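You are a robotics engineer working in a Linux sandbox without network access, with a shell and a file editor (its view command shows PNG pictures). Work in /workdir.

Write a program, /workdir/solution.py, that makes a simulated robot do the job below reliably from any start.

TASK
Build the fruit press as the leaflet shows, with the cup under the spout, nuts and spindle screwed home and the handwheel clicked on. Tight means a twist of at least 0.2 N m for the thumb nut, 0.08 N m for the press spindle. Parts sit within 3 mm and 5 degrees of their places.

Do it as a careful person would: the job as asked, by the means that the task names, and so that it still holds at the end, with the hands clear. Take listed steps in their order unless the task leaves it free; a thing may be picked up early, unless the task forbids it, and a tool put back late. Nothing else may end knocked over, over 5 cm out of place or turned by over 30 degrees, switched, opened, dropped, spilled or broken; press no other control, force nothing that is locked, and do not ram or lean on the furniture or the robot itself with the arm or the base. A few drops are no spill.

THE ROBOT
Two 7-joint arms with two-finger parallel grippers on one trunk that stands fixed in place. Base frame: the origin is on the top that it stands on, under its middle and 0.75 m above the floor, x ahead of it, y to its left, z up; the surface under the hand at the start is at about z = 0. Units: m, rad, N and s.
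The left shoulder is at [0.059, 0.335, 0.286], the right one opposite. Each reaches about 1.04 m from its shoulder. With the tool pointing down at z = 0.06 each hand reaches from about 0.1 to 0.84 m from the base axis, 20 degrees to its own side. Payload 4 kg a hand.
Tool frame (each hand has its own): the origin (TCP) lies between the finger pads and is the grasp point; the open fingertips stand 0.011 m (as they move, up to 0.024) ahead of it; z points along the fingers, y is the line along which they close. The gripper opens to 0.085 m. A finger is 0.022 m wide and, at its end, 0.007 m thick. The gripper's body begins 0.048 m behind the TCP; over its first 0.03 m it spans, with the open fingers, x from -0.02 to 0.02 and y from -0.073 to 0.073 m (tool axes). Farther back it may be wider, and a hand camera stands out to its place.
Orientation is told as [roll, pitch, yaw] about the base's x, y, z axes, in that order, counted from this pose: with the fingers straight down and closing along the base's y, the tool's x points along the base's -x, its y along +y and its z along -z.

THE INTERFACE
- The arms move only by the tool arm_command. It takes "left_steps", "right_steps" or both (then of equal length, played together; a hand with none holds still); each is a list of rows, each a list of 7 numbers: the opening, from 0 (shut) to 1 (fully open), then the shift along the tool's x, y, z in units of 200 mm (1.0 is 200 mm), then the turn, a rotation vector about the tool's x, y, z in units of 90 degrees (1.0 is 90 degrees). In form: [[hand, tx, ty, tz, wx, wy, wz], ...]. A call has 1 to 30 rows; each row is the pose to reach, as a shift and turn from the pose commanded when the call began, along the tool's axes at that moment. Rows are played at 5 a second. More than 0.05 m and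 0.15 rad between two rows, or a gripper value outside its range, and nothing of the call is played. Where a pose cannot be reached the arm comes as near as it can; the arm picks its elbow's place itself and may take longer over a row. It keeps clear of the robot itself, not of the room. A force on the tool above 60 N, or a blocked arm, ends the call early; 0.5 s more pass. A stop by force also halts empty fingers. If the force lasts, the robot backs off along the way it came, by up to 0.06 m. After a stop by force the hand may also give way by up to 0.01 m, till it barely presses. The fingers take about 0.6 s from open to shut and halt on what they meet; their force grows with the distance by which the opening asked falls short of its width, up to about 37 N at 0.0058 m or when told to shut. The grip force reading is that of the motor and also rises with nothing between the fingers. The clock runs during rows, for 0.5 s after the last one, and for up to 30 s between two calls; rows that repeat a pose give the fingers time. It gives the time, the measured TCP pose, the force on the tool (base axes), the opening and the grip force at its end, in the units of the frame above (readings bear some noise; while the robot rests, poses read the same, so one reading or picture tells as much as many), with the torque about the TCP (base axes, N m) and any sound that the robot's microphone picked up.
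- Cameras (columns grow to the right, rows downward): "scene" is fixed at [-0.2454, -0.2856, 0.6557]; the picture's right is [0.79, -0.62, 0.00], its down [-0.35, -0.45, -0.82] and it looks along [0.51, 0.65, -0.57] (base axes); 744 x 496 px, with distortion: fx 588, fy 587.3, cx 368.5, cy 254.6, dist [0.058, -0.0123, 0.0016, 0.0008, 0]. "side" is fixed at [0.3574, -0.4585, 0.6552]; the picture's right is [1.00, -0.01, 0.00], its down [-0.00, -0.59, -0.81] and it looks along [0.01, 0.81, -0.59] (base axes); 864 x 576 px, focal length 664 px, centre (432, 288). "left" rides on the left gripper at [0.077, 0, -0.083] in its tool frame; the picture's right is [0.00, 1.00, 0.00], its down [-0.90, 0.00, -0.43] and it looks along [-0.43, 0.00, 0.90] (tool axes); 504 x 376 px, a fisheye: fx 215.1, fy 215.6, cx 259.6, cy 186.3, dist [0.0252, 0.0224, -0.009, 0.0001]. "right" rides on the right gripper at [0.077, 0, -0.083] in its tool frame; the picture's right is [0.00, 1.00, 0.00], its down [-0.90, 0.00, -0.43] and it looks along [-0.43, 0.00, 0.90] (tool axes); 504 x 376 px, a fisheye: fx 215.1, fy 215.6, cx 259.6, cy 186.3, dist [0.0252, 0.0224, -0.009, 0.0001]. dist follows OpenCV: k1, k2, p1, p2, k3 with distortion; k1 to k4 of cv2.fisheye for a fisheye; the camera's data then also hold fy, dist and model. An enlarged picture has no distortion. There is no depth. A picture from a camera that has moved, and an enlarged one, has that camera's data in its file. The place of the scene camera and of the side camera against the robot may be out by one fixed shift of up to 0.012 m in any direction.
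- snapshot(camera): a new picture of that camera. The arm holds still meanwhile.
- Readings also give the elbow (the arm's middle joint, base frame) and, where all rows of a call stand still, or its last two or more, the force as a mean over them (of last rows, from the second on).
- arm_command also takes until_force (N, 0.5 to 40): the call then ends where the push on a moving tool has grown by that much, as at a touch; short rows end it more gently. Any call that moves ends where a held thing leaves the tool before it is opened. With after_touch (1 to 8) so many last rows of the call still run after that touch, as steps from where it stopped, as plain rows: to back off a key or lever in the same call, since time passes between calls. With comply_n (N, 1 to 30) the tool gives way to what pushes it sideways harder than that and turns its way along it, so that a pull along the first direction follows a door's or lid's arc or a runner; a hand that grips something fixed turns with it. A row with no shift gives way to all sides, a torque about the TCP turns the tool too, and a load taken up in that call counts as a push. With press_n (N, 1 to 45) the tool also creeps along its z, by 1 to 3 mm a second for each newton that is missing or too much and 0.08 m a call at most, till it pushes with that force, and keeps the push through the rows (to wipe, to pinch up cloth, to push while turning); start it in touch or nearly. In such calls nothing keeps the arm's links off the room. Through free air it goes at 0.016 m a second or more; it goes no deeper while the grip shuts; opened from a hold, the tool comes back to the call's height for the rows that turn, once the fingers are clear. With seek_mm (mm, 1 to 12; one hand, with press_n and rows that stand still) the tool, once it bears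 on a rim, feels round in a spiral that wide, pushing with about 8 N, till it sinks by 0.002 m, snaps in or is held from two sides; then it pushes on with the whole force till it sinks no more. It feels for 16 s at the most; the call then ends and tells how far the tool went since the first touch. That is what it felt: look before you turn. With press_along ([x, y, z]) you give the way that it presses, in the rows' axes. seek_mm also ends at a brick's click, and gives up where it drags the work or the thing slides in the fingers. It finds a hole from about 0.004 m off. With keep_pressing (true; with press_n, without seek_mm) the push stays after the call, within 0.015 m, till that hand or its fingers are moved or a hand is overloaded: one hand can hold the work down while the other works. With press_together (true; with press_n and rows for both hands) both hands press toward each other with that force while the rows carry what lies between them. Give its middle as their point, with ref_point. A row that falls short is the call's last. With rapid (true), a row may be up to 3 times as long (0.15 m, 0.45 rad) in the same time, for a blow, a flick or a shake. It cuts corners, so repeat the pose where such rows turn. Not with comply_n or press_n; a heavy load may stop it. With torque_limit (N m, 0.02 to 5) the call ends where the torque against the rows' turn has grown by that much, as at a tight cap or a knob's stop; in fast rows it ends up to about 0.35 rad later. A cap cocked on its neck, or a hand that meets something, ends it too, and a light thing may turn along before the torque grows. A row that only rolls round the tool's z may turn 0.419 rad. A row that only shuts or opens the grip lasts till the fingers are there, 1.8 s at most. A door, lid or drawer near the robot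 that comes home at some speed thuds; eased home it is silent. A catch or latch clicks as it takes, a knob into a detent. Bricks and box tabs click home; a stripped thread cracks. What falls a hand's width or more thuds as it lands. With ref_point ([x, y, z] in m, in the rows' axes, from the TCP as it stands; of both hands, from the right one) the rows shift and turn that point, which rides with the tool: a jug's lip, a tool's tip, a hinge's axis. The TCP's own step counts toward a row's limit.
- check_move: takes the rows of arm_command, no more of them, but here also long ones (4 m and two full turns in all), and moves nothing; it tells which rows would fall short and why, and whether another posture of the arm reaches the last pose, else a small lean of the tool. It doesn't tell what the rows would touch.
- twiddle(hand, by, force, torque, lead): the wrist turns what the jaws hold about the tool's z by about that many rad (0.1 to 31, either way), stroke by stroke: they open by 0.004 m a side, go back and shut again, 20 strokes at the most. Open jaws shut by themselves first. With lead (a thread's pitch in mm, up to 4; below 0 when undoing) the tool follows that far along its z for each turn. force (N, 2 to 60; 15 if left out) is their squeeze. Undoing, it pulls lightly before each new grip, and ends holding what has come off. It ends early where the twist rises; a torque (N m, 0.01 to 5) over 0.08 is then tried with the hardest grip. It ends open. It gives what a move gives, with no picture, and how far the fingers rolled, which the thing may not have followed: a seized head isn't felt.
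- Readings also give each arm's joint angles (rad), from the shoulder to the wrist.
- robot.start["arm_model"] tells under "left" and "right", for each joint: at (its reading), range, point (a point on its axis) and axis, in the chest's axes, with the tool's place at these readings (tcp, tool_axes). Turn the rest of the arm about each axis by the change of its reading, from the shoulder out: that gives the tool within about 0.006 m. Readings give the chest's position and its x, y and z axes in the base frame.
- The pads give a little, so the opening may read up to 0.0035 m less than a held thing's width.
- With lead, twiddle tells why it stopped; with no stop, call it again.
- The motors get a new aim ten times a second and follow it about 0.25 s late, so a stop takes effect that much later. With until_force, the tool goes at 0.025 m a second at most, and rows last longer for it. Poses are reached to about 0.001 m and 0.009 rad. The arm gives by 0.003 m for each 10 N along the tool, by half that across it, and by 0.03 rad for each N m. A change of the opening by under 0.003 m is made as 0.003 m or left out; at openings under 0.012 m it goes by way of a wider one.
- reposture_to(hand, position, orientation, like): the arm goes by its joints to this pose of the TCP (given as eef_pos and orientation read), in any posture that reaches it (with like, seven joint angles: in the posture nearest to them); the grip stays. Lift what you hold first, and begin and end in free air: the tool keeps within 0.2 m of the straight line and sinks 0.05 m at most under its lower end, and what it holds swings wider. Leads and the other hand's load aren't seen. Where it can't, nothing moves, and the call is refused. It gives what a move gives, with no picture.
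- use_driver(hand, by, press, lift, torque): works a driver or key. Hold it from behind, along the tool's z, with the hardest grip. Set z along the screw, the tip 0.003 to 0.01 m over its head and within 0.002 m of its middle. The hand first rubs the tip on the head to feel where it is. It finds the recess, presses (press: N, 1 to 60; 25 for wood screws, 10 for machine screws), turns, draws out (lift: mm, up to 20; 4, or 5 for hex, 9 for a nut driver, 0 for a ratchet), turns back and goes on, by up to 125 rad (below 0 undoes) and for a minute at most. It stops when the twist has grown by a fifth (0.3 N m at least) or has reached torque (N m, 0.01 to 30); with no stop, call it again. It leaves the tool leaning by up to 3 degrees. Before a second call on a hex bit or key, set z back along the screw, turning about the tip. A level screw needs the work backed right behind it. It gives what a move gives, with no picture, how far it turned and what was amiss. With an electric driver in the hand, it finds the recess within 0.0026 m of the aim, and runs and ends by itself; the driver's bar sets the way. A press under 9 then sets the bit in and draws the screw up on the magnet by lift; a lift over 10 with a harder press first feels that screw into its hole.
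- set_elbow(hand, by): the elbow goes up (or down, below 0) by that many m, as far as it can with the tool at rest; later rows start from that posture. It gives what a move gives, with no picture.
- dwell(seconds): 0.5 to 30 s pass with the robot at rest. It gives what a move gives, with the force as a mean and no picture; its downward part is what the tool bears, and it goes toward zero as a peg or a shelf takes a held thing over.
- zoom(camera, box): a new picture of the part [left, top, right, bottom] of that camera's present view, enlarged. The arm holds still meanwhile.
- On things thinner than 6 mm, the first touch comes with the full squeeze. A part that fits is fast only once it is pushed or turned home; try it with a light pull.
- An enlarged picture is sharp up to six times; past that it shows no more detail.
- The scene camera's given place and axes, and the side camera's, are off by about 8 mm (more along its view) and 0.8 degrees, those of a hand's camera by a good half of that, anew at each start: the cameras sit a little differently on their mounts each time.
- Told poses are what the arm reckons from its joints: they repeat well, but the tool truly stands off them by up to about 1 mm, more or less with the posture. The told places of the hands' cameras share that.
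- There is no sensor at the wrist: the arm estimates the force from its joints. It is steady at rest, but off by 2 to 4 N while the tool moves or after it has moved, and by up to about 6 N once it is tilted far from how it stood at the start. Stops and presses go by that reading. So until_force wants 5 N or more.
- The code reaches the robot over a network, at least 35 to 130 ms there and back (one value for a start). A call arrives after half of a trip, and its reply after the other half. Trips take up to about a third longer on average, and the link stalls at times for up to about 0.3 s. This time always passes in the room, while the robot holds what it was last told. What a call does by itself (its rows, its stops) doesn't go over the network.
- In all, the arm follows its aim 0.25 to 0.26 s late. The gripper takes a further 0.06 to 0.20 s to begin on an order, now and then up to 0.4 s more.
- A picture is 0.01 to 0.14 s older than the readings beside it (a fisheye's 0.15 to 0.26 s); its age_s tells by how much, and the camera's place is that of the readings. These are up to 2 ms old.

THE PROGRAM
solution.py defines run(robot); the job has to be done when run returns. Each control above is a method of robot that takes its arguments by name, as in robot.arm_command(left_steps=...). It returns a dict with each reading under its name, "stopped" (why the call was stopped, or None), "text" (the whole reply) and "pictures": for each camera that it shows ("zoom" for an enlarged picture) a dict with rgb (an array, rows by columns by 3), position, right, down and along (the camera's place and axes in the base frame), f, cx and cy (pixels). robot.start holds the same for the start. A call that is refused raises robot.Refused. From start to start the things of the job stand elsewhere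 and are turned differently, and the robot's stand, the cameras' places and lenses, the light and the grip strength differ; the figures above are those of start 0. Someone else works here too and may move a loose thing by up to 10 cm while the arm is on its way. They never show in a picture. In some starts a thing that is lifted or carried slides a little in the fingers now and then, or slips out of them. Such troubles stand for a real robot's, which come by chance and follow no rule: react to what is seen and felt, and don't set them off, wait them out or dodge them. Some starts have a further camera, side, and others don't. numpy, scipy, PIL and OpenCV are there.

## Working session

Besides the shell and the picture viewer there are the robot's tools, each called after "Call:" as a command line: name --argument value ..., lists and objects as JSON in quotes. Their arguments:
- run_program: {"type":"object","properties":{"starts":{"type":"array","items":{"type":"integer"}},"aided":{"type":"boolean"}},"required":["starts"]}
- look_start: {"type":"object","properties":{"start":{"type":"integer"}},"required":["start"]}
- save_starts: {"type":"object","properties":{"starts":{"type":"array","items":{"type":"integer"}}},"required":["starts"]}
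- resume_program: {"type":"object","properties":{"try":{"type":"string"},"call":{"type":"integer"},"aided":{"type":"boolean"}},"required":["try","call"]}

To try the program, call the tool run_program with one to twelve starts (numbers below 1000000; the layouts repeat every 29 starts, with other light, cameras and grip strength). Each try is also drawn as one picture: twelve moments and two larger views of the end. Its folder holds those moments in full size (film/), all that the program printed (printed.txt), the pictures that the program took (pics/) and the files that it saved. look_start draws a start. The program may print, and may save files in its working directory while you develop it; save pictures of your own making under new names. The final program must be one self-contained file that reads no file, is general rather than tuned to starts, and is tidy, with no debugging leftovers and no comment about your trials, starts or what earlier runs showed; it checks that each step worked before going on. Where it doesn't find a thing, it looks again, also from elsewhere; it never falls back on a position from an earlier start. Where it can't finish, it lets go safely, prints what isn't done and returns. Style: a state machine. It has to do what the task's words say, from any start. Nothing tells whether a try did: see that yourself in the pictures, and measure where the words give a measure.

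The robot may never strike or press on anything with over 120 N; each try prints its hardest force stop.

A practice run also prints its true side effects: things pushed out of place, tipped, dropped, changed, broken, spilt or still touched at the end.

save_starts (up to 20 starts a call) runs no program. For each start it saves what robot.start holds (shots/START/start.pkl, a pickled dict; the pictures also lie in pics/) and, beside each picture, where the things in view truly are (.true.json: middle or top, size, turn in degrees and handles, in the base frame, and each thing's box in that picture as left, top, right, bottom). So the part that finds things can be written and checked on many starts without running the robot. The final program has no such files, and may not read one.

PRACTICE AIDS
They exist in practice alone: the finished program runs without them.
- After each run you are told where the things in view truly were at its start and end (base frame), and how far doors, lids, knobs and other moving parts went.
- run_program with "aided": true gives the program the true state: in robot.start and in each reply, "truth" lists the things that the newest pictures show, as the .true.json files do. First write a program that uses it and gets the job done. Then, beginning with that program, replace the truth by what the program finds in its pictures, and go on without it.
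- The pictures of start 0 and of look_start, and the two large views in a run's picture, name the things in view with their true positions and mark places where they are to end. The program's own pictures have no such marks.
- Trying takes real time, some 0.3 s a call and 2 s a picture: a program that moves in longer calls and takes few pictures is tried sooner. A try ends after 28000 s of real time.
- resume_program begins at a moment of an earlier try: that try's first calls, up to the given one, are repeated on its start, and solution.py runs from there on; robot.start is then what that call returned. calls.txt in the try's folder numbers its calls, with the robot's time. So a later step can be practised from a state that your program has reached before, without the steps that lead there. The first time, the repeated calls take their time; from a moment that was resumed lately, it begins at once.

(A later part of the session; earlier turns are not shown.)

Call:
run_program --starts '[79,80,76,71,24,49,82,84,91,93,97,103]' --aided true

```text
start 79: the program ran to its end; ended at 1804 s after 940 calls; force stops 0; side effects: none; picture: runs/047_start79/film.png
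truly, at the start (base frame, m): press stand middle [0.345, 0.398, 0.101], turned -91.0 degrees; juice cup middle [0.33, 0.716, 0.02], turned 82.0 degrees; juice pan middle [0.418, 0.601, 0.012], turned -94.0 degrees; oak stave middle [0.265, 0.224, 0.047], turned -80.0 degrees; oak stave middle [0.278, 0.153, 0.047], turned -80.0 degrees; oak stave middle [0.305, 0.231, 0.047], turned -80.0 degrees; oak stave middle [0.317, 0.16, 0.047], turned -80.0 degrees; oak stave middle [0.344, 0.238, 0.047], turned -80.0 degrees; oak stave middle [0.357, 0.167, 0.047], turned -80.0 degrees; basket hoop middle [0.123, 0.634, 0.008], turned -14.0 degrees; press plunger middle [0.144, 0.181, 0.039], turned 139.0 degrees; press yoke middle [0.18, 0.397, 0.01], turned 73.0 degrees; thumb nut middle [0.275, 0.644, 0.008], turned -155.0 degrees; thumb nut middle [0.255, 0.08, 0.008], turned -37.0 degrees; press spindle middle [0.491, 0.044, 0.014], turned -49.0 degrees; handwheel middle [0.535, 0.146, 0.009], turned -95.0 degrees
truly, at the end (base frame, m): press stand middle [0.345, 0.398, 0.101], turned -91.0 degrees; juice cup middle [0.278, 0.398, 0.033], turned 28.0 degrees; juice pan middle [0.362, 0.399, 0.072], turned -90.0 degrees; oak stave middle [0.409, 0.378, 0.099], turned 60.0 degrees; oak stave middle [0.341, 0.419, 0.099], turned 60.0 degrees; oak stave middle [0.375, 0.439, 0.099], turned -1.0 degrees; oak stave middle [0.34, 0.379, 0.099], turned -60.0 degrees; oak stave middle [0.375, 0.359, 0.099], turned 0.0 degrees; oak stave middle [0.409, 0.419, 0.099], turned -60.0 degrees; basket hoop middle [0.375, 0.399, 0.129], turned -30.0 degrees; press plunger middle [0.375, 0.399, 0.115], turned 152.0 degrees; press yoke middle [0.375, 0.397, 0.176], turned 89.0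 degrees; thumb nut middle [0.376, 0.48, 0.19], turned 155.0 degrees; thumb nut middle [0.374, 0.314, 0.19], turned -36.0 degrees; press spindle middle [0.375, 0.397, 0.187], turned -137.0 degrees; handwheel middle [0.375, 0.397, 0.211], turned -104.0 degrees
The fruit press is built.

start 80: the program ran to its end; ended at 2164 s after 1127 calls; force stops 0; side effects: fp nut0 was dropped, not set down; fp plunger was dropped, not set down; fp yoke was dropped, not set down; picture: runs/047_start80/film.png
truly, at the start (base frame, m): press stand middle [0.375, 0.024, 0.101], turned -92.0 degrees; juice cup middle [0.257, 0.352, 0.02], turned -58.0 degrees; juice pan middle [0.433, 0.264, 0.012], turned -83.0 degrees; oak stave middle [0.181, -0.174, 0.047], turned -86.0 degrees; oak stave middle [0.186, -0.246, 0.047], turned -86.0 degrees; oak stave middle [0.22, -0.171, 0.047], turned -86.0 degrees; oak stave middle [0.226, -0.243, 0.047], turned -86.0 degrees; oak stave middle [0.26, -0.168, 0.047], turned -86.0 degrees; oak stave middle [0.265, -0.24, 0.047], turned -86.0 degrees; basket hoop middle [0.273, 0.21, 0.008], turned -87.0 degrees; press plunger middle [0.368, -0.166, 0.039], turned -62.0 degrees; press yoke middle [0.227, 0.026, 0.01], turned -86.0 degrees; thumb nut middle [0.085, 0.016, 0.008], turned 27.0 degrees; thumb nut middle [0.494, -0.169, 0.008], turned -45.0 degrees; press spindle middle [0.338, -0.291, 0.014], turned 127.0 degrees; handwheel middle [0.567, -0.281, 0.009], turned -134.0 degrees
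truly, at the end (base frame, m): press stand middle [0.374, 0.023, 0.101], turned -92.0 degrees; juice cup middle [0.308, 0.026, 0.033], turned -127.0 degrees; juice pan middle [0.392, 0.022, 0.072], turned -92.0 degrees; oak stave middle [0.44, 0.039, 0.099], turned -62.0 degrees; oak stave middle [0.37, 0.043, 0.099], turned -122.0 degrees; oak stave middle [0.407, 0.061, 0.099], turned 178.0 degrees; oak stave middle [0.37, 0.002, 0.099], turned -62.0 degrees; oak stave middle [0.402, -0.019, 0.099], turned 178.0 degrees; oak stave middle [0.438, 0.0, 0.099], turned -122.0 degrees; basket hoop middle [0.405, 0.021, 0.129], turned -32.0 degrees; press plunger middle [0.405, 0.021, 0.115], turned -100.0 degrees; press yoke middle [0.404, 0.021, 0.176], turned 88.0 degrees; thumb nut middle [0.407, 0.105, 0.19], turned -116.0 degrees; thumb nut middle [0.401, -0.061, 0.19], turned -82.0 degrees; press spindle middle [0.404, 0.021, 0.187], turned -138.0 degrees; handwheel middle [0.404, 0.021, 0.211], turned -91.0 degrees
The fruit press is built.

start 76: the program ran to its end; ended at 1498 s after 667 calls; force stops 0; side effects: none; picture: runs/047_start76/film.png
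truly, at the start (base frame, m): press stand middle [0.352, 0.479, 0.101], turned -97.0 degrees; juice cup middle [0.449, 0.793, 0.02], turned -151.0 degrees; juice pan middle [0.37, 0.686, 0.012], turned -91.0 degrees; oak stave middle [0.21, 0.27, 0.047], turned -111.0 degrees; oak stave middle [0.184, 0.202, 0.047], turned -111.0 degrees; oak stave middle [0.247, 0.255, 0.047], turned -111.0 degrees; oak stave middle [0.221, 0.188, 0.047], turned -111.0 degrees; oak stave middle [0.284, 0.241, 0.047], turned -111.0 degrees; oak stave middle [0.259, 0.174, 0.047], turned -111.0 degrees; basket hoop middle [0.206, 0.67, 0.008], turned -88.0 degrees; press plunger middle [0.393, 0.294, 0.039], turned -117.0 degrees; press yoke middle [0.085, 0.499, 0.01], turned -30.0 degrees; thumb nut middle [0.193, 0.385, 0.008], turned -104.0 degrees; thumb nut middle [0.045, 0.614, 0.008], turned -80.0 degrees; press spindle middle [0.458, 0.116, 0.014], turned -96.0 degrees; handwheel middle [0.549, 0.206, 0.009], turned 80.0 degrees
truly, at the end (base frame, m): press stand middle [0.352, 0.479, 0.101], turned -97.0 degrees; juice cup middle [0.287, 0.487, 0.033], turned 173.0 degrees; juice pan middle [0.369, 0.477, 0.072], turned -97.0 degrees; oak stave middle [0.414, 0.452, 0.099], turned 54.0 degrees; oak stave middle [0.35, 0.499, 0.099], turned -126.0 degrees; oak stave middle [0.387, 0.515, 0.099], turned 173.0 degrees; oak stave middle [0.346, 0.459, 0.099], turned -67.0 degrees; oak stave middle [0.377, 0.436, 0.099], turned -7.0 degrees; oak stave middle [0.419, 0.491, 0.099], turned 114.0 degrees; basket hoop middle [0.382, 0.476, 0.129], turned -37.0 degrees; press plunger middle [0.465, 0.115, 0.039], turned -46.0 degrees; press yoke middle [0.085, 0.499, 0.01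], turned -30.0 degrees; thumb nut middle [0.193, 0.385, 0.008], turned -104.0 degrees; thumb nut middle [0.045, 0.614, 0.008], turned -80.0 degrees; press spindle middle [0.468, 0.104, 0.013], turned -17.0 degrees; handwheel middle [0.549, 0.206, 0.009], turned 80.0 degrees
Not done: plunger, yoke, thumb nut 1, thumb nut 2, spindle, handwheel

start 71: the program ran to its end; ended at 2515 s after 1157 calls; force stops 0; side effects: fp plunger was dropped, not set down; fp spindle was dropped, not set down; picture: runs/047_start71/film.png
truly, at the start (base frame, m): press stand middle [0.327, 0.057, 0.101], turned -91.0 degrees; juice cup middle [0.122, 0.236, 0.02], turned 154.0 degrees; juice pan middle [0.292, 0.254, 0.012], turned 0.0 degrees; oak stave middle [0.242, -0.094, 0.047], turned -91.0 degrees; oak stave middle [0.241, -0.166, 0.047], turned -91.0 degrees; oak stave middle [0.282, -0.094, 0.047], turned -91.0 degrees; oak stave middle [0.281, -0.166, 0.047], turned -91.0 degrees; oak stave middle [0.322, -0.095, 0.047], turned -91.0 degrees; oak stave middle [0.321, -0.167, 0.047], turned -91.0 degrees; basket hoop middle [0.233, 0.443, 0.008], turned 82.0 degrees; press plunger middle [0.391, -0.113, 0.039], turned -178.0 degrees; press yoke middle [0.13, 0.003, 0.01], turned 59.0 degrees; thumb nut middle [0.183, 0.131, 0.008], turned -154.0 degrees; thumb nut middle [0.086, 0.163, 0.008], turned -60.0 degrees; press spindle middle [0.176, -0.195, 0.014], turned 175.0 degrees; handwheel middle [0.531, -0.258, 0.009], turned 175.0 degrees
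truly, at the end (base frame, m): press stand middle [0.327, 0.057, 0.101], turned -91.0 degrees; juice cup middle [0.26, 0.06, 0.033], turned 153.0 degrees; juice pan middle [0.344, 0.056, 0.072], turned -91.0 degrees; oak stave middle [0.391, 0.036, 0.099], turned -121.0 degrees; oak stave middle [0.324, 0.076, 0.099], turned -121.0 degrees; oak stave middle [0.357, 0.016, 0.099], turned -1.0 degrees; oak stave middle [0.322, 0.037, 0.099], turned 119.0 degrees; oak stave middle [0.358, 0.096, 0.099], turned 178.0 degrees; oak stave middle [0.393, 0.075, 0.099], turned -61.0 degrees; basket hoop middle [0.359, 0.054, 0.129], turned 148.0 degrees; press plunger middle [0.358, 0.056, 0.115], turned 171.0 degrees; press yoke middle [0.357, 0.057, 0.176], turned 89.0 degrees; thumb nut middle [0.355, -0.026, 0.19], turned 153.0 degrees; thumb nut middle [0.359, 0.14, 0.19], turned -108.0 degrees; press spindle middle [0.202, 0.166, 0.014], turned 100.0 degrees; handwheel middle [0.531, -0.258, 0.009], turned 175.0 degrees
ABORT
Not done: spindle, handwheel

start 24: the program ran to its end; ended at 1962 s after 867 calls; force stops 0; side effects: none; picture: runs/047_start24/film.png
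truly, at the start (base frame, m): press stand middle [0.388, 0.009, 0.101], turned -91.0 degrees; juice cup middle [0.399, 0.326, 0.02], turned -105.0 degrees; juice pan middle [0.414, 0.2, 0.012], turned -99.0 degrees; oak stave middle [0.276, -0.214, 0.047], turned -82.0 degrees; oak stave middle [0.285, -0.285, 0.047], turned -82.0 degrees; oak stave middle [0.316, -0.208, 0.047], turned -82.0 degrees; oak stave middle [0.325, -0.28, 0.047], turned -82.0 degrees; oak stave middle [0.355, -0.203, 0.047], turned -82.0 degrees; oak stave middle [0.365, -0.275, 0.047], turned -82.0 degrees; basket hoop middle [0.196, 0.291, 0.008], turned 88.0 degrees; press plunger middle [0.506, -0.368, 0.039], turned 94.0 degrees; press yoke middle [0.242, 0.107, 0.01], turned -93.0 degrees; thumb nut middle [0.154, 0.168, 0.008], turned -124.0 degrees; thumb nut middle [0.179, -0.221, 0.008], turned 153.0 degrees; press spindle middle [0.464, -0.183, 0.014], turned -52.0 degrees; handwheel middle [0.589, -0.246, 0.009], turned 8.0 degrees
truly, at the end (base frame, m): press stand middle [0.388, 0.009, 0.101], turned -91.0 degrees; juice cup middle [0.323, 0.01, 0.033], turned -99.0 degrees; juice pan middle [0.405, 0.009, 0.072], turned -91.0 degrees; oak stave middle [0.452, -0.011, 0.099], turned -121.0 degrees; oak stave middle [0.384, 0.029, 0.099], turned -121.0 degrees; oak stave middle [0.419, 0.05, 0.099], turned -1.0 degrees; oak stave middle [0.384, -0.011, 0.099], turned -61.0 degrees; oak stave middle [0.418, -0.03, 0.099], turned 0.0 degrees; oak stave middle [0.453, 0.028, 0.099], turned -61.0 degrees; basket hoop middle [0.419, 0.009, 0.129], turned 90.0 degrees; press plunger middle [0.419, 0.009, 0.115], turned 154.0 degrees; press yoke middle [0.418, 0.008, 0.176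], turned -91.0 degrees; thumb nut middle [0.42, 0.092, 0.19], turned -180.0 degrees; thumb nut middle [0.417, -0.074, 0.19], turned 158.0 degrees; press spindle middle [0.418, 0.008, 0.187], turned -55.0 degrees; handwheel middle [0.504, -0.041, 0.014], turned 121.0 degrees
Not done: handwheel

start 49: the program ran to its end; ended at 1943 s after 941 calls; force stops 0; side effects: none; picture: runs/047_start49/film.png
truly, at the start (base frame, m): press stand middle [0.39, 0.006, 0.101], turned -88.0 degrees; juice cup middle [0.346, 0.376, 0.02], turned 52.0 degrees; juice pan middle [0.411, 0.217, 0.012], turned -6.0 degrees; oak stave middle [0.268, -0.159, 0.047], turned -91.0 degrees; oak stave middle [0.266, -0.231, 0.047], turned -91.0 degrees; oak stave middle [0.308, -0.16, 0.047], turned -91.0 degrees; oak stave middle [0.306, -0.232, 0.047], turned -91.0 degrees; oak stave middle [0.348, -0.161, 0.047], turned -91.0 degrees; oak stave middle [0.346, -0.233, 0.047], turned -91.0 degrees; basket hoop middle [0.222, 0.309, 0.008], turned 89.0 degrees; press plunger middle [0.456, -0.162, 0.039], turned 81.0 degrees; press yoke middle [0.209, -0.007, 0.01], turned 80.0 degrees; thumb nut middle [0.106, 0.013, 0.008], turned -39.0 degrees; thumb nut middle [0.301, -0.315, 0.008], turned 58.0 degrees; press spindle middle [0.188, -0.144, 0.014], turned 13.0 degrees; handwheel middle [0.548, -0.278, 0.009], turned -27.0 degrees
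truly, at the end (base frame, m): press stand middle [0.39, 0.006, 0.101], turned -88.0 degrees; juice cup middle [0.323, 0.004, 0.033], turned 38.0 degrees; juice pan middle [0.408, 0.007, 0.072], turned -89.0 degrees; oak stave middle [0.456, -0.011, 0.099], turned -119.0 degrees; oak stave middle [0.386, 0.026, 0.099], turned -119.0 degrees; oak stave middle [0.419, 0.047, 0.099], turned 2.0 degrees; oak stave middle [0.387, -0.014, 0.099], turned -58.0 degrees; oak stave middle [0.421, -0.032, 0.099], turned 1.0 degrees; oak stave middle [0.454, 0.028, 0.099], turned -58.0 degrees; basket hoop middle [0.421, 0.007, 0.129], turned 152.0 degrees; press plunger middle [0.421, 0.007, 0.115], turned -41.0 degrees; press yoke middle [0.42, 0.007, 0.176], turned 92.0 degrees; thumb nut middle [0.417, 0.089, 0.19], turned -179.0 degrees; thumb nut middle [0.422, -0.076, 0.19], turned -51.0 degrees; press spindle middle [0.42, 0.007, 0.187], turned 171.0 degrees; handwheel middle [0.42, 0.007, 0.211], turned 13.0 degrees
The fruit press is built.

start 82: the program ran to its end; ended at 1845 s after 902 calls; force stops 0; side effects: none; picture: runs/047_start82/film.png
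truly, at the start (base frame, m): press stand middle [0.388, 0.009, 0.101], turned -91.0 degrees; juice cup middle [0.399, 0.326, 0.02], turned -105.0 degrees; juice pan middle [0.414, 0.2, 0.012], turned -99.0 degrees; oak stave middle [0.276, -0.214, 0.047], turned -82.0 degrees; oak stave middle [0.285, -0.285, 0.047], turned -82.0 degrees; oak stave middle [0.316, -0.208, 0.047], turned -82.0 degrees; oak stave middle [0.325, -0.28, 0.047], turned -82.0 degrees; oak stave middle [0.355, -0.203, 0.047], turned -82.0 degrees; oak stave middle [0.365, -0.275, 0.047], turned -82.0 degrees; basket hoop middle [0.196, 0.291, 0.008], turned 88.0 degrees; press plunger middle [0.506, -0.368, 0.039], turned 94.0 degrees; press yoke middle [0.242, 0.107, 0.01], turned -93.0 degrees; thumb nut middle [0.154, 0.168, 0.008], turned -124.0 degrees; thumb nut middle [0.179, -0.221, 0.008], turned 153.0 degrees; press spindle middle [0.464, -0.183, 0.014], turned -52.0 degrees; handwheel middle [0.589, -0.246, 0.009], turned 8.0 degrees
truly, at the end (base frame, m): press stand middle [0.388, 0.009, 0.101], turned -91.0 degrees; juice cup middle [0.323, 0.009, 0.033], turned -105.0 degrees; juice pan middle [0.405, 0.009, 0.072], turned -92.0 degrees; oak stave middle [0.451, -0.013, 0.099], turned -122.0 degrees; oak stave middle [0.385, 0.03, 0.099], turned -122.0 degrees; oak stave middle [0.419, 0.049, 0.099], turned -3.0 degrees; oak stave middle [0.383, -0.01, 0.099], turned -63.0 degrees; oak stave middle [0.416, -0.032, 0.099], turned -3.0 degrees; oak stave middle [0.453, 0.027, 0.099], turned -62.0 degrees; basket hoop middle [0.419, 0.008, 0.129], turned 88.0 degrees; press plunger middle [0.42, 0.009, 0.115], turned 142.0 degrees; press yoke middle [0.418, 0.008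, 0.176], turned -91.0 degrees; thumb nut middle [0.419, 0.092, 0.19], turned -175.0 degrees; thumb nut middle [0.417, -0.074, 0.19], turned 161.0 degrees; press spindle middle [0.418, 0.008, 0.187], turned 76.0 degrees; handwheel middle [0.418, 0.008, 0.211], turned -60.0 degrees
The fruit press is built.

start 84: the program ran to its end; ended at 1742 s after 725 calls; force stops 0; side effects: none; picture: runs/047_start84/film.png
truly, at the start (base frame, m): press stand middle [0.345, -0.023, 0.101], turned -85.0 degrees; juice cup middle [0.235, 0.309, 0.02], turned 171.0 degrees; juice pan middle [0.376, 0.209, 0.012], turned 140.0 degrees; oak stave middle [0.205, -0.194, 0.047], turned -91.0 degrees; oak stave middle [0.204, -0.266, 0.047], turned -91.0 degrees; oak stave middle [0.245, -0.195, 0.047], turned -91.0 degrees; oak stave middle [0.244, -0.267, 0.047], turned -91.0 degrees; oak stave middle [0.285, -0.196, 0.047], turned -91.0 degrees; oak stave middle [0.284, -0.268, 0.047], turned -91.0 degrees; basket hoop middle [0.191, 0.155, 0.008], turned -90.0 degrees; press plunger middle [0.378, -0.23, 0.039], turned -107.0 degrees; press yoke middle [0.178, -0.035, 0.01], turned -84.0 degrees; thumb nut middle [0.152, 0.284, 0.008], turned 82.0 degrees; thumb nut middle [0.097, -0.033, 0.008], turned -88.0 degrees; press spindle middle [0.455, -0.413, 0.014], turned 153.0 degrees; handwheel middle [0.096, -0.172, 0.009], turned -21.0 degrees
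truly, at the end (base frame, m): press stand middle [0.345, -0.023, 0.101], turned -85.0 degrees; juice cup middle [0.279, -0.03, 0.033], turned 124.0 degrees; juice pan middle [0.362, -0.02, 0.072], turned -85.0 degrees; oak stave middle [0.409, -0.036, 0.099], turned -115.0 degrees; oak stave middle [0.338, -0.003, 0.099], turned -115.0 degrees; oak stave middle [0.371, 0.024, 0.099], turned -175.0 degrees; oak stave middle [0.344, -0.041, 0.099], turned -55.0 degrees; oak stave middle [0.378, -0.055, 0.099], turned -175.0 degrees; oak stave middle [0.407, 0.003, 0.099], turned -55.0 degrees; basket hoop middle [0.374, -0.011, 0.129], turned -86.0 degrees; press plunger middle [0.34, -0.133, 0.022], turned 36.0 degrees; press yoke middle [0.178, -0.035, 0.01], turned -84.0 degrees; thumb nut middle [0.152, 0.284, 0.008], turned 82.0 degrees; thumb nut middle [0.097, -0.033, 0.008], turned -88.0 degrees; press spindle middle [0.455, -0.413, 0.014], turned 153.0 degrees; handwheel middle [0.096, -0.172, 0.009], turned -21.0 degrees
ABORT
Not done: stave 1, stave 2, stave 3, stave 5, stave 6, hoop, plunger, yoke, thumb nut 1, thumb nut 2, spindle, handwheel

start 91: the program ran to its end; ended at 2131 s after 936 calls; force stops 0; side effects: none; picture: runs/047_start91/film.png
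truly, at the start (base frame, m): press stand middle [0.391, 0.013, 0.101], turned -83.0 degrees; juice cup middle [0.327, 0.268, 0.02], turned 90.0 degrees; juice pan middle [0.483, 0.351, 0.012], turned -37.0 degrees; oak stave middle [0.286, -0.213, 0.047], turned -93.0 degrees; oak stave middle [0.282, -0.285, 0.047], turned -93.0 degrees; oak stave middle [0.326, -0.215, 0.047], turned -93.0 degrees; oak stave middle [0.322, -0.287, 0.047], turned -93.0 degrees; oak stave middle [0.366, -0.217, 0.047], turned -93.0 degrees; oak stave middle [0.362, -0.289, 0.047], turned -93.0 degrees; basket hoop middle [0.196, 0.203, 0.008], turned -15.0 degrees; press plunger middle [0.112, 0.027, 0.039], turned 61.0 degrees; press yoke middle [0.232, 0.013, 0.01], turned -92.0 degrees; thumb nut middle [0.143, -0.062, 0.008], turned 151.0 degrees; thumb nut middle [0.168, -0.293, 0.008], turned 32.0 degrees; press spindle middle [0.459, -0.194, 0.014], turned -84.0 degrees; handwheel middle [0.558, -0.271, 0.009], turned -46.0 degrees
truly, at the end (base frame, m): press stand middle [0.391, 0.013, 0.101], turned -83.0 degrees; juice cup middle [0.327, 0.006, 0.033], turned 52.0 degrees; juice pan middle [0.409, 0.015, 0.072], turned -83.0 degrees; oak stave middle [0.458, 0.002, 0.099], turned -113.0 degrees; oak stave middle [0.385, 0.033, 0.099], turned -113.0 degrees; oak stave middle [0.417, 0.057, 0.099], turned 8.0 degrees; oak stave middle [0.39, -0.007, 0.099], turned -52.0 degrees; oak stave middle [0.427, -0.022, 0.099], turned 8.0 degrees; oak stave middle [0.453, 0.04, 0.099], turned -53.0 degrees; basket hoop middle [0.422, 0.017, 0.129], turned -22.0 degrees; press plunger middle [0.422, 0.017, 0.115], turned 77.0 degrees; press yoke middle [0.421, 0.018, 0.176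], turned -83.0 degrees; thumb nut middle [0.431, -0.065, 0.19], turned -2.0 degrees; thumb nut middle [0.411, 0.099, 0.19], turned -14.0 degrees; press spindle middle [0.421, 0.018, 0.187], turned -137.0 degrees; handwheel middle [0.509, -0.01, 0.014], turned -142.0 degrees
Not done: handwheel

start 93: the program ran to its end; ended at 2286 s after 1092 calls; force stops 0; side effects: none; picture: runs/047_start93/film.png
truly, at the start (base frame, m): press stand middle [0.371, 0.028, 0.101], turned -88.0 degrees; juice cup middle [0.139, 0.194, 0.02], turned -89.0 degrees; juice pan middle [0.433, 0.235, 0.012], turned -91.0 degrees; oak stave middle [0.273, -0.167, 0.047], turned -90.0 degrees; oak stave middle [0.274, -0.239, 0.047], turned -90.0 degrees; oak stave middle [0.313, -0.167, 0.047], turned -90.0 degrees; oak stave middle [0.314, -0.239, 0.047], turned -90.0 degrees; oak stave middle [0.353, -0.167, 0.047], turned -90.0 degrees; oak stave middle [0.354, -0.239, 0.047], turned -90.0 degrees; basket hoop middle [0.259, 0.272, 0.008], turned -88.0 degrees; press plunger middle [0.434, -0.161, 0.039], turned 172.0 degrees; press yoke middle [0.213, 0.009, 0.01], turned -92.0 degrees; thumb nut middle [0.222, 0.162, 0.008], turned 26.0 degrees; thumb nut middle [0.152, -0.102, 0.008], turned 78.0 degrees; press spindle middle [0.124, -0.185, 0.014], turned 162.0 degrees; handwheel middle [0.579, -0.228, 0.009], turned -54.0 degrees
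truly, at the end (base frame, m): press stand middle [0.37, 0.028, 0.101], turned -88.0 degrees; juice cup middle [0.304, 0.026, 0.033], turned -161.0 degrees; juice pan middle [0.388, 0.029, 0.072], turned -89.0 degrees; oak stave middle [0.436, 0.01, 0.099], turned -119.0 degrees; oak stave middle [0.366, 0.048, 0.099], turned -118.0 degrees; oak stave middle [0.4, 0.069, 0.099], turned 2.0 degrees; oak stave middle [0.369, 0.01, 0.099], turned -59.0 degrees; oak stave middle [0.402, -0.009, 0.099], turned 1.0 degrees; oak stave middle [0.438, 0.051, 0.099], turned -59.0 degrees; basket hoop middle [0.406, 0.034, 0.129], turned -88.0 degrees; press plunger middle [0.4, 0.03, 0.115], turned -147.0 degrees; press yoke middle [0.4, 0.03, 0.176], turned -89.0 degrees; thumb nut middle [0.398, 0.112, 0.19], turned -21.0 degrees; thumb nut middle [0.403, -0.054, 0.19], turned 85.0 degrees; press spindle middle [0.4, 0.03, 0.187], turned 48.0 degrees; handwheel middle [0.4, 0.03, 0.211], turned 45.0 degrees
The fruit press is built.

start 97: the program ran to its end; ended at 1470 s after 736 calls; force stops 0; side effects: none; picture: runs/047_start97/film.png
truly, at the start (base frame, m): press stand middle [0.39, 0.005, 0.101], turned -90.0 degrees; juice cup middle [0.25, 0.365, 0.02], turned 80.0 degrees; juice pan middle [0.552, 0.282, 0.012], turned -92.0 degrees; oak stave middle [0.222, -0.203, 0.047], turned -70.0 degrees; oak stave middle [0.247, -0.271, 0.047], turned -70.0 degrees; oak stave middle [0.26, -0.19, 0.047], turned -70.0 degrees; oak stave middle [0.284, -0.258, 0.047], turned -70.0 degrees; oak stave middle [0.297, -0.176, 0.047], turned -70.0 degrees; oak stave middle [0.322, -0.244, 0.047], turned -70.0 degrees; basket hoop middle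 [0.287, 0.186, 0.008], turned 180.0 degrees; press plunger middle [0.429, -0.166, 0.039], turned -81.0 degrees; press yoke middle [0.157, -0.011, 0.01], turned -98.0 degrees; thumb nut middle [0.42, 0.432, 0.008], turned 114.0 degrees; thumb nut middle [0.426, 0.166, 0.008], turned -10.0 degrees; press spindle middle [0.231, -0.075, 0.014], turned 129.0 degrees; handwheel middle [0.633, -0.327, 0.009], turned 128.0 degrees
truly, at the end (base frame, m): press stand middle [0.39, 0.005, 0.101], turned -90.0 degrees; juice cup middle [0.325, 0.005, 0.033], turned 76.0 degrees; juice pan middle [0.408, 0.006, 0.072], turned -90.0 degrees; oak stave middle [0.455, 0.025, 0.099], turned -60.0 degrees; oak stave middle [0.386, 0.026, 0.099], turned -120.0 degrees; oak stave middle [0.421, 0.045, 0.099], turned 180.0 degrees; oak stave middle [0.386, -0.014, 0.099], turned -60.0 degrees; oak stave middle [0.42, -0.034, 0.099], turned 0.0 degrees; oak stave middle [0.455, -0.014, 0.099], turned -120.0 degrees; basket hoop middle [0.42, 0.007, 0.129], turned 150.0 degrees; press plunger middle [0.42, 0.007, 0.115], turned -76.0 degrees; press yoke middle [0.42, 0.006, 0.176], turned -90.0 degrees; thumb nut middle [0.42, -0.078, 0.19], turned 108.0 degrees; thumb nut middle [0.417, 0.192, 0.013], turned -89.0 degrees; press spindle middle [0.231, -0.075, 0.014], turned 129.0 degrees; handwheel middle [0.633, -0.327, 0.009], turned 128.0 degrees
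Not done: yoke, thumb nut 2, spindle, handwheel

start 103: the program ran to its end; ended at 1961 s after 1016 calls; force stops 0; side effects: fp plunger was dropped, not set down; fp spindle was dropped, not set down; picture: runs/047_start103/film.png
truly, at the start (base frame, m): press stand middle [0.396, 0.024, 0.101], turned -89.0 degrees; juice cup middle [0.111, 0.145, 0.02], turned 97.0 degrees; juice pan middle [0.378, 0.23, 0.012], turned -90.0 degrees; oak stave middle [0.254, -0.142, 0.047], turned -95.0 degrees; oak stave middle [0.248, -0.214, 0.047], turned -95.0 degrees; oak stave middle [0.294, -0.145, 0.047], turned -95.0 degrees; oak stave middle [0.288, -0.217, 0.047], turned -95.0 degrees; oak stave middle [0.334, -0.149, 0.047], turned -95.0 degrees; oak stave middle [0.327, -0.221, 0.047], turned -95.0 degrees; basket hoop middle [0.217, 0.304, 0.008], turned 29.0 degrees; press plunger middle [0.48, -0.401, 0.039], turned 94.0 degrees; press yoke middle [0.235, 0.039, 0.01], turned -79.0 degrees; thumb nut middle [0.467, -0.119, 0.008], turned 14.0 degrees; thumb nut middle [0.174, -0.253, 0.008], turned 151.0 degrees; press spindle middle [0.406, -0.115, 0.014], turned -12.0 degrees; handwheel middle [0.501, -0.284, 0.009], turned 23.0 degrees
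truly, at the end (base frame, m): press stand middle [0.396, 0.024, 0.101], turned -89.0 degrees; juice cup middle [0.33, 0.023, 0.033], turned 22.0 degrees; juice pan middle [0.413, 0.025, 0.072], turned -87.0 degrees; oak stave middle [0.461, 0.007, 0.099], turned -118.0 degrees; oak stave middle [0.39, 0.044, 0.099], turned -117.0 degrees; oak stave middle [0.423, 0.066, 0.099], turned 2.0 degrees; oak stave middle [0.392, 0.005, 0.099], turned -58.0 degrees; oak stave middle [0.427, -0.014, 0.099], turned 3.0 degrees; oak stave middle [0.458, 0.047, 0.099], turned -58.0 degrees; basket hoop middle [0.426, 0.025, 0.129], turned 33.0 degrees; press plunger middle [0.427, 0.025, 0.115], turned 176.0 degrees; press yoke middle [0.426, 0.025, 0.176], turned -89.0 degrees; thumb nut middle [0.427, -0.059, 0.19], turned -38.0 degrees; thumb nut middle [0.425, 0.107, 0.19], turned 158.0 degrees; press spindle middle [0.426, 0.025, 0.187], turned 173.0 degrees; handwheel middle [0.426, 0.025, 0.211], turned 85.0 degrees
The fruit press is built.
```

```bash
cd /workdir; rm -rf runs/047*/pics; cat dev/ev.sh; grep -c INJECT runs/047*/log.txt; for s in 76 71 97; do echo "== $s"; awk '/INJECT|Slipped/{f=1} f' runs/047_start$s/log.txt | grep "INJECT\|EXC\|adopt\|plan\|PUSH\|print [a-z]*:\|FAIL" | grep -v "print \(stave\|hoop\|pan\|cup\|plunger\|yoke\|thumb\)" | cut -c1-190 | head -48; done
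```

```text
#!/bin/bash
# ev.sh RUN [from-pattern] [lines]: the main events after a pattern
awk -v p="${2:-INJECT}" '$0~p{on=1} on' /workdir/runs/*$1/log.txt | grep -E "INJECT|EXC|adopt|plan |FAIL|REFUSED|SEEK|SEARCH|REVIEW|views|stop .*limit|blocked|Error" | grep -v "print" | sed -E 's/ c[0-9]+ cpu/ /; s/ +/ /g; s/-0\. /0 /g; s/ 0\. / 0 /g; s/\.[0-9]( |\])/\1/g; s/ d \[[^]]*\]//; s/\. / /g' | cut -c1-${4:-150} | head -${3:-30}
runs/047_start103/log.txt:4
runs/047_start24/log.txt:2
runs/047_start49/log.txt:1
runs/047_start71/log.txt:5
runs/047_start76/log.txt:1
runs/047_start79/log.txt:3
runs/047_start80/log.txt:5
runs/047_start82/log.txt:2
runs/047_start84/log.txt:2
runs/047_start91/log.txt:4
runs/047_start93/log.txt:2
runs/047_start97/log.txt:1
== 76
[711 c440 cpu126]   INJECT plunger 0.35 [ 400.   359.   251.    -0.    -0.1 -179.4]
[714 c442 cpu126]   EXC Slipped injected
[714 c442 cpu126]   print carry: injected
[734 c449 cpu150]   adopt True plunger 0.56 [447.1 469.8 210.1 179.4  -1.5  76.8] next ['0.43', '0.40']
[734 c449 cpu161]   plan plunger plunger left cost 57.4 w 18 lean 49 21 RELAY [ 447.1  469.8  210.1 -178.5    0.6  -58.2] [229.8 597.1  36.  180.  -69.  135. ]
[778 c454 cpu162]   v142 measure plunger FAIL 0.25  d [-2.1  4.8 -0.2 -0.   0.   0. ] -> [ 441.9  469.   210.2 -178.5    0.6  -58.3]
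[778 c454 cpu162]   EXC Setback the plunger is not where it seemed to be
[778 c454 cpu162]   print approach: the plunger is not where it seemed to be
[804 c464 cpu165]   v145 many plunger FAIL 0.25 (0.25 0.33 of 4) d [ 0.3  1.3  0.8 -0.1 -0.8  0. ] -> [ 446.1  468.9  209.3 -178.6    1.4  -58.2]
[804 c464 cpu188]   adopt False plunger 0.39 [ 385.3  486.3  159.6 -173.4   27.3   93.8] next ['0.38', '0.36']
[878 c521 cpu204]   adopt False plunger 0.48 [ 482.2  121.9   36.1 -180.    69.  -154.9] next ['0.47', '0.42']
[919 c531 cpu227]   adopt False plunger 0.41 [ 266.7  300.    85.4 -174.1   17.   140.3] next ['0.40', '0.38']
[972 c540 cpu249]   adopt False plunger 0.32 [ 233.5  263.1   38.6 -178.1   16.7   26.9] next ['0.32', '0.32']
[1020 c548 cpu275]   adopt False plunger 0.36 [ 446.2  468.7  209.2 -179.1   -1.8  -58.3] next ['0.32', '0.32']
[1087 c603 cpu293]   adopt False plunger 0.46 [ 499.2  129.2   36.  -180.    69.    20.5] next ['0.46', '0.41']
[1133 c613 cpu318]   adopt False plunger 0.25 [ 446.1  469.7  211.5 -177.3   -1.9  -58.3] next ['0.22', '0.21']
[1175 c620 cpu345]   adopt False plunger 0.38 [ 215.1  187.9   51.4 -179.4   29.4  125.7] next ['0.31', '0.26']
[1227 c627 cpu369]   adopt False plunger 0.41 [ 446.7  470.   210.3 -176.2    1.4  -58.2] next ['0.26', '0.25']
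[1227 c627 cpu369]   EXC Setback no hand can take the plunger to its place
[1227 c627 cpu369]   print choose: no hand can take the plunger to its place
[1274 c634 cpu395]   adopt False plunger 0.30 [ 448.   467.7  209.3 -178.8    0.9  -58.2] next ['0.10', '0.05']
[1274 c634 cpu395]   EXC Setback no hand can take the plunger to its place
[1274 c634 cpu395]   print choose: no hand can take the plunger to its place
[1322 c641 cpu423]   adopt False plunger 0.35 [ 446.5  470.2  210.3 -177.    -0.7  -58.3] next ['0.35', '0.30']
[1322 c641 cpu423]   EXC Setback no hand can take the plunger to its place
[1322 c641 cpu423]   print choose: no hand can take the plunger to its place
[1377 c649 cpu445]   adopt False plunger 0.35 [274.7 274.9  35.6 180.   69.  -21.9] next ['0.26', '0.23']
[1377 c649 cpu445]   EXC Setback no hand can take the plunger to its place
[1377 c649 cpu445]   print choose: no hand can take the plunger to its place
[1430 c657 cpu465]   adopt False plunger 0.23 [356.5 463.5  96.  176.2   0.5 -94.6] next ['0.08', '0.06']
[1430 c657 cpu465]   EXC Setback no hand can take the plunger to its place
[1430 c657 cpu465]   print choose: no hand can take the plunger to its place
[1475 c665 cpu485]   adopt True plunger 0.64 [ 394.3  429.5  212.4 -178.8   10.9  130.6] next ['0.51', '0.44']
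== 71
[324 c176 cpu88]   EXC Slipped the part slipped out of the fingers
[324 c176 cpu88]   print carry: the part slipped out of the fingers
[352 c187 cpu108]   adopt True stave 0.83 [316.3 -58.   12.4  89.1  43.6  87.4] next ['0.82', '0.82']
[352 c187 cpu131]   plan stave_1 stave right cost 3.5 w 36 lean 0 0  [283.3 -95.4  11.9   0.   -0.1  89.3] [356.4  17.5  64.   -0.    0.  178.6]
[436 c222 cpu154]   plan stave_2 stave left cost 46.2 w 70 lean 16 30 RELAY [386.2 -60.4  13.2  90.9 -43.6 -92.6] [172.6 -35.4  18.   90.  -90.    0. ]
[516 c254 cpu156]   plan stave_2 stave right cost 12.5 w 8 lean 30 60  [ 172.6 -105.5   18.    91.2  -90.   179.1] [358.8  97.1  64.   -0.    0.  179.1]
[648 c324 cpu160]   EXC Setback the stave 2 does not go into its place
[648 c324 cpu160]   print seat: the stave 2 does not go into its place
[688 c345 cpu163]   plan stave_2 stave right cost 3.5 w 36 lean 0 0  [ 350.5  260.4   -0.    -0.     0.  -149.3] [358.1  94.9  64.   -0.    0.  178.7]
[737 c381 cpu165]   plan stave_3 stave right cost 0.3 w 8 lean 0 0  [243.3 -94.9  11.9  -0.    0.1 -90.7] [ 390.4   35.    64.    -0.     0.  -121.6]
[783 c414 cpu167]   plan stave_4 stave left cost 0.9 w 8 lean 0 0  [ 322.4 -167.9   11.8    0.    -0.1   89.3] [391.8  74.3  64.   -0.   -0.  118. ]
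[836 c450 cpu169]   plan stave_5 stave left cost 0.7 w 8 lean 0 0  [ 282.4 -167.4   11.8    0.    -0.1   89.3] [321.9  36.8  64.   -0.   -0.  118.4]
[864 c470 cpu171]   EXC Slipped the part slipped out of the fingers
[864 c470 cpu171]   print carry: the part slipped out of the fingers
[892 c479 cpu196]   adopt True stave 0.93 [ 290.3 -103.7   38.4  143.3   89.2   51. ] next ['0.92', '0.48']
[892 c479 cpu199]   plan stave_5 stave left cost 27.2 w 8 lean 29 60 RELAY [ 287.4 -173.7   37.6  -36.7   89.2   51. ] [ 231.1  236.5    0.     0.     0.  -150. ]
[962 c504 cpu201]   plan stave_5 stave right cost 0.6 w 8 lean 0 0  [ 232.5  237.7   -0.1   -0.    -0.  -150.4] [321.9  36.8  64.    0.    0.  -61.6]
[1020 c541 cpu203]   plan stave_6 stave left cost 0.5 w 8 lean 0 0  [ 244.3 -168.     9.7    0.    -0.1   89.1] [322.7  76.9  64.    0.   -0.   58.4]
[1103 c591 cpu209]   plan hoop hoop right cost 10.9 w 12 lean 12 12  [233.8 443.5   0.   -0.    0.  -67.8] [357.3  56.3 121.    0.   -0.   -1.5]
[1170 c632 cpu212]   plan plunger plunger right cost 0.1 w 18 lean 0 0  [ 392.3 -111.3   -0.     0.     0.  -135. ] [ 357.2   56.7   76.    -0.     0.  -121.5]
[1204 c654 cpu213]   INJECT plunger 0.06 [ 391.5 -105.2  261.9   -0.1    0.1 -135.1]
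[1208 c656 cpu213]   EXC Slipped injected
[1208 c656 cpu213]   print carry: injected
[1232 c664 cpu217]   adopt True plunger 0.97 [ 393.1 -103.7   -1.2   -0.    -0.     2.1] next ['0.37', '-0.01']
[1232 c664 cpu217]   plan plunger plunger left cost 0.1 w 18 lean 0 0  [ 393.1 -103.7   -1.2   -0.     0.   122.1] [357.2  56.7  76.   -0.   -0.  118.5]
[1292 c701 cpu220]   plan yoke yoke right cost 6.1 w 30 lean 0 0  [ 131.4    2.1   -0.1    0.     0.  -120.9] [357.4  57.  166.    0.    0.  -91.4]
[1359 c743 cpu224]   plan thumb_nut_1 nut right cost 0.0 w 27.6 lean 0 0  [ 184.7  130.6   -0.    -0.    -0.  -105. ] [ 355.8  -25.7  190.4   -0.     0.  -136.2]
[1601 c830 cpu229]   plan thumb_nut_2 nut right cost 0.0 w 27.6 lean 0 0  [ 87.8 162.4  -0.    0.    0.  -90. ] [ 358.9  139.7  190.4   -0.     0.  -121.4]
[1847 c916 cpu236]   plan spindle spindle right cost 11.7 w 28 lean 30 60  [ 152.  -191.8   14.   180.   -90.    -6. ] [356.8  57.1 172.7   0.    0.  -46.5]
[1888 c937 cpu237]   INJECT spindle 0.97 [352.8  50.8 318.4  -4.   -1.  -48.9]
[1892 c939 cpu237]   EXC Slipped injected
[1892 c939 cpu237]   print carry: injected
[1918 c949 cpu241]   adopt True spindle 0.84 [ 438.5   93.3   12.9 -176.7   90.  -104.4] next ['0.52', '0.45']
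[1918 c949 cpu258]   EXC Setback no hand can take the spindle to its place
[1918 c949 cpu258]   print choose: no hand can take the spindle to its place
[1975 c960 cpu277]   EXC Setback no hand can take the spindle to its place
[1975 c960 cpu277]   print choose: no hand can take the spindle to its place
[2017 c967 cpu298]   plan spindle spindle right cost 43.7 w 54 lean 15 0 RELAY [438.5  93.3  12.9  90.   45.  162.3] [175.4 270.2  14.   90.   60.   90. ]
[2084 c990 cpu300]   INJECT spindle 0.29 [369.3 157.  234.7  98.4  50.2 147.6]
[2088 c992 cpu300]   EXC Slipped injected
[2088 c992 cpu300]   print carry: injected
[2115 c1001 cpu319]   adopt True spindle 0.85 [410.9 214.3  11.   75.   83.  -43.8] next ['0.65', '0.55']
[2115 c1001 cpu322]   plan spindle spindle left cost 26.1 w 28 lean 8 6 RELAY [ 410.9  214.3   11.     0.    88.2 -118.9] [ 396.1  240.7   14.  -180.    90.     0. ]
[2181 c1029 cpu325]   plan spindle spindle right cost 20.6 w 28 lean 30 60  [398.6 232.9  14.  180.  -90.  179.6] [356.8  57.1 172.7   0.    0.  -46.5]
[2226 c1053 cpu327]   INJECT spindle 0.88 [327.7  90.9 258.4   0.4 -16.  -34.7]
[2230 c1055 cpu327]   EXC Slipped injected
[2230 c1055 cpu327]   print carry: injected
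[2260 c1063 cpu347]   adopt True spindle 0.80 [204.2 193.9  11.9  96.1  81.7 -78.6] next ['0.64', '0.63']
== 97
[838 c513 cpu113]   INJECT nut 0.28 [ 441.1   96.6  231.1    0.3    0.2 -139.1]
[842 c515 cpu113]   EXC Slipped injected
[842 c515 cpu113]   print carry: injected
[876 c526 cpu116]   adopt True nut 0.94 [ 518.3  144.4   13.6   -3.2   90.  -166.9] next ['0.74', '-0.00']
[876 c526 cpu123]   plan thumb_nut_1 nut left cost 0.4 w 27.6 lean 0 0  [419.8 431.5  -0.    0.   -0.  120. ] [419.9 -77.3 190.4  -0.    0.  135. ]
[1135 c621 cpu139] PUSH thumb nut 2 left 
[1202 c644 cpu143]   plan thumb_nut_2 nut right cost 13.0 w 27.6 lean 42 48  [518.  264.3  13.6  -0.  -90.   16.4] [ 419.2   88.5  190.4    0.     0.  -104.6]
[1219 c650 cpu144]   plan thumb_nut_2 nut right cost 13.0 w 27.6 lean 42 48  [519.6 252.2  13.6   0.  -90.    2.7] [ 419.2   88.5  190.4    0.     0.  -104.6]
[1254 c673 cpu146]   EXC Setback the yoke has left its place
[1254 c673 cpu146]   print seat: the yoke has left its place
[1309 c696 cpu150]   EXC Setback no hand can take the yoke to its place
[1309 c696 cpu150]   print choose: no hand can take the yoke to its place
[1341 c704 cpu153]   v194 many nut FAIL 0.27 (0.27 0.34 of 4) d [ 1.2  2.6 -0.7 -0.5 -0.9 -0. ] -> [417.4 -68.3 181.3  -0.5  -0.9 -92.4]
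[1341 c704 cpu154]   EXC Setback no hand can take the yoke to its place
[1341 c704 cpu154]   print choose: no hand can take the yoke to its place
[1374 c713 cpu156]   v197 many nut FAIL 0.27 (0.27 0.38 of 4) d [ 1.3  0.7 -0.4  0.7  1.2  0. ] -> [415.5 -68.2 181.6   0.7   1.2 -92.4]
[1374 c713 cpu158]   EXC Setback no hand can take the yoke to its place
[1374 c713 cpu158]   print choose: no hand can take the yoke to its place
[1406 c721 cpu160]   v200 many nut FAIL 0.27 (0.27 0.30 of 4) d [ 2.2 -0.4 -0.1 -1.  -0.2 -0. ] -> [414.4 -69.1 181.9  -1.   -0.2 -92.4]
[1406 c721 cpu162]   EXC Setback no hand can take the yoke to its place
[1406 c721 cpu162]   print choose: no hand can take the yoke to its place
[1434 c728 cpu164]   v203 many nut FAIL 0.26 (0.26 0.32 of 4) d [ 0.8  1.8 -0.6  0.5  0.3  0. ] -> [416.6 -67.8 181.4   0.5   0.3 -92.4]
[1434 c728 cpu166]   EXC Setback no hand can take the yoke to its place
[1434 c728 cpu166]   print choose: no hand can take the yoke to its place
[1461 c735 cpu168]   v206 many nut FAIL 0.28 (0.28 0.31 of 4) d [ 2.6 -0.6 -0.8 -0.4 -0.1 -0. ] -> [414.1 -69.5 181.2  -0.4  -0.1 -92.4]
```

```bash
cd /workdir; export OMP_NUM_THREADS=1; awk '/1219 c650/{f=1} f' runs/047_start97/log.txt | head -50 | cut -c1-200
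```

```text
[1219 c650 cpu144]   v179 measure nut OK 0.97 (0.23 0.97 of 4) d [ -0.  -12.1   1.9 -13.7   0.   -0. ] -> [519.6 252.2  13.6   0.1 -90.    2.6]
[1219 c650 cpu144] CHOOSE thumb nut 2 right 
[1219 c650 cpu144]   plan thumb_nut_2 nut right cost 13.0 w 27.6 lean 42 48  [519.6 252.2  13.6   0.  -90.    2.7] [ 419.2   88.5  190.4    0.     0.  -104.6]
[1219 c650 cpu144] APPROACH thumb nut 2 right 
[1222 c652 cpu144]   v180 measure nut OK 0.94 (0.94 0.63 of 1) d [-0.  -0.   1.1  0.8 -0.   0. ] -> [518.4 252.1  13.6  -0.1 -90.    3.6]
[1222 c652 cpu144] GRIP thumb nut 2 right 
[1231 c658 cpu145]   v181 measure nut OK 0.87  d [-0.   0.4 -0.   0.  -0.  -0. ] -> [518.4 252.5  13.5  -0.2 -90.    3.7]
[1241 c664 cpu145] CARRY thumb nut 2 right 
[1241 c665 cpu145]   v182 held nut OK 0.91  d [-0.2  0.1 -0.1  0.   0.  -0. ] -> [518.4 252.7  48.3  97.1 -89.8 -93.5]
[1252 c669 cpu145] SEAT thumb nut 2 right 
[1252 c670 cpu145]   v183 base yoke OK 1.00  d [ 0.   0.4  0.  -0.   0.  -0.2] -> [420.3   5.5 166.    0.    0.  -89.8]
[1252 c671 cpu145]   v184 held nut OK 0.91  d [-0.1  0.1 -0.1  0.  -0.1 -0. ] -> [ 419.1   88.3  239.9   -0.1    0.1 -104.6]
[1254 c673 cpu146]   v185 base yoke OK 0.78 (0.53 0.78 of 3) d [-10.5  -1.9   0.    0.   -0.   -2.6] -> [418.3  16.  166.    0.    0.  -92.4]
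[1254 c673 cpu146]   EXC Setback the yoke has left its place
[1254 c673 cpu146]   print seat: the yoke has left its place
[1254 c673 cpu146] RECOVER thumb nut 2 right 
[1256 c674 cpu146] CARRY thumb nut 2 right 
[1256 c675 cpu146]   v186 held nut OK 0.91  d [-0.2  0.1 -0.1  0.  -0.1  0. ] -> [ 419.8   88.3  250.5   -0.     0.1 -104.6]
[1268 c679 cpu146] PUT_DOWN thumb nut 2 right 
[1268 c680 cpu147]   v187 held nut OK 0.93  d [-0.3  0.1 -0.1 -0.   0.1 -0. ] -> [423.8 191.5  38.3  11.3 -89.6 -11.4]
[1272 c682 cpu147]   stop arm_command stopped in row 8 (right hand): the force on the tool changed by as much as was asked; the commanded pose now l heard None
[1272 c682 cpu147] CHECK thumb nut 2 right 
[1277 c686 cpu147]   v188 measure nut OK 0.85  d [-0.   0.8 -0.1  0.2 -0.  -0. ] -> [ 423.5  192.4   13.8 -179.9  -90.  -179.9]
[1277 c686 cpu147] CHOOSE thumb nut 2 right 
[1277 c686 cpu147] REVIEW thumb nut 2 right [415.4  71.6  90. ]
[1309 c696 cpu148]   views [189, 190, 191]
[1309 c696 cpu149]   v191 many stand OK 0.86  d [-0.2  0.5 -0.1 -0.1  0.1 -0.3] -> [420.1   5.2  -0.1  -0.1   0.1 179.7]
[1309 c696 cpu150]   v191 many yoke OK 0.67 (0.67 0.68 of 5) d [ 3.5  1.2 -0.7 -1.6 -0.1  2.7] -> [419.4  12.5 165.3  -1.6  -0.1 -89.7]
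[1309 c696 cpu150]   v191 many hoop OK 0.94  d [-0.2  0.7 -0.7  0.   0.2 -0.2] -> [ 419.6    6.6  120.3    0.     0.2 -180. ]
[1309 c696 cpu150]   v191 many plunger OK 0.88  d [-0.5  1.  -1.9  0.2  0.1  0. ] -> [ 419.9    6.3   74.1    0.2    0.1 -179.8]
[1309 c696 cpu150]   v191 many pan OK 0.86  d [ 0.   1.9 -0.5 -0.   0.3 -0.2] -> [419.8   5.7  59.5  -0.    0.3 180. ]
[1309 c696 cpu150]   v191 many cup OK 0.97  d [-0.5  1.  -0.8  0.4 -0.2 -0. ] -> [ 324.4    4.7   13.2    0.4   -0.2 -180. ]
[1309 c696 cpu150]   v191 many nut OK 0.95  d [-1.8  0.  -0.3  0.8  1.9  0. ] -> [423.8 192.5  12.    0.3 -88.1   0.7]
[1309 c696 cpu150] CHOOSE thumb nut 2 left 
[1309 c696 cpu150]   EXC Setback no hand can take the yoke to its place
[1309 c696 cpu150]   print choose: no hand can take the yoke to its place
[1309 c696 cpu150] RECOVER yoke left 
[1309 c696 cpu150] CHOOSE yoke left 
[1309 c696 cpu150] REVIEW yoke left [418.3  16.   90. ]
[1341 c704 cpu152]   views [192, 193, 194]
[1341 c704 cpu152]   v194 many stand OK 0.87  d [ 0.5  0.6 -0.6 -0.  -0.1 -0.3] -> [419.4   5.   -0.6  -0.   -0.  179.8]
[1341 c704 cpu153]   v194 many nut FAIL 0.27 (0.27 0.34 of 4) d [ 1.2  2.6 -0.7 -0.5 -0.9 -0. ] -> [417.4 -68.3 181.3  -0.5  -0.9 -92.4]
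[1341 c704 cpu154]   v194 many yoke OK 0.67 (0.67 0.67 of 4) d [ 3.4  1.2 -0.7 -0.1  0.   2.7] -> [419.4  12.5 165.3  -0.1   0.  -89.7]
[1341 c704 cpu154]   v194 many hoop OK 0.95  d [-0.1  0.6 -1.   0.2 -0.2 -0.2] -> [ 419.5    6.7  120.     0.2   -0.2 -180. ]
[1341 c704 cpu154]   v194 many pan OK 0.90  d [ 0.3  1.8 -0.8  0.1  0.  -0.3] -> [419.6   5.8  59.2   0.1   0.  179.9]
[1341 c704 cpu154]   v194 many cup OK 0.97  d [-0.3  0.5 -1.  -0.1 -0.2 -0. ] -> [ 324.1    5.2   13.    -0.1   -0.2 -180. ]
[1341 c704 cpu154] CHOOSE yoke left 
[1341 c704 cpu154]   EXC Setback no hand can take the yoke to its place
[1341 c704 cpu154]   print choose: no hand can take the yoke to its place
[1341 c704 cpu154] RECOVER yoke left 
```

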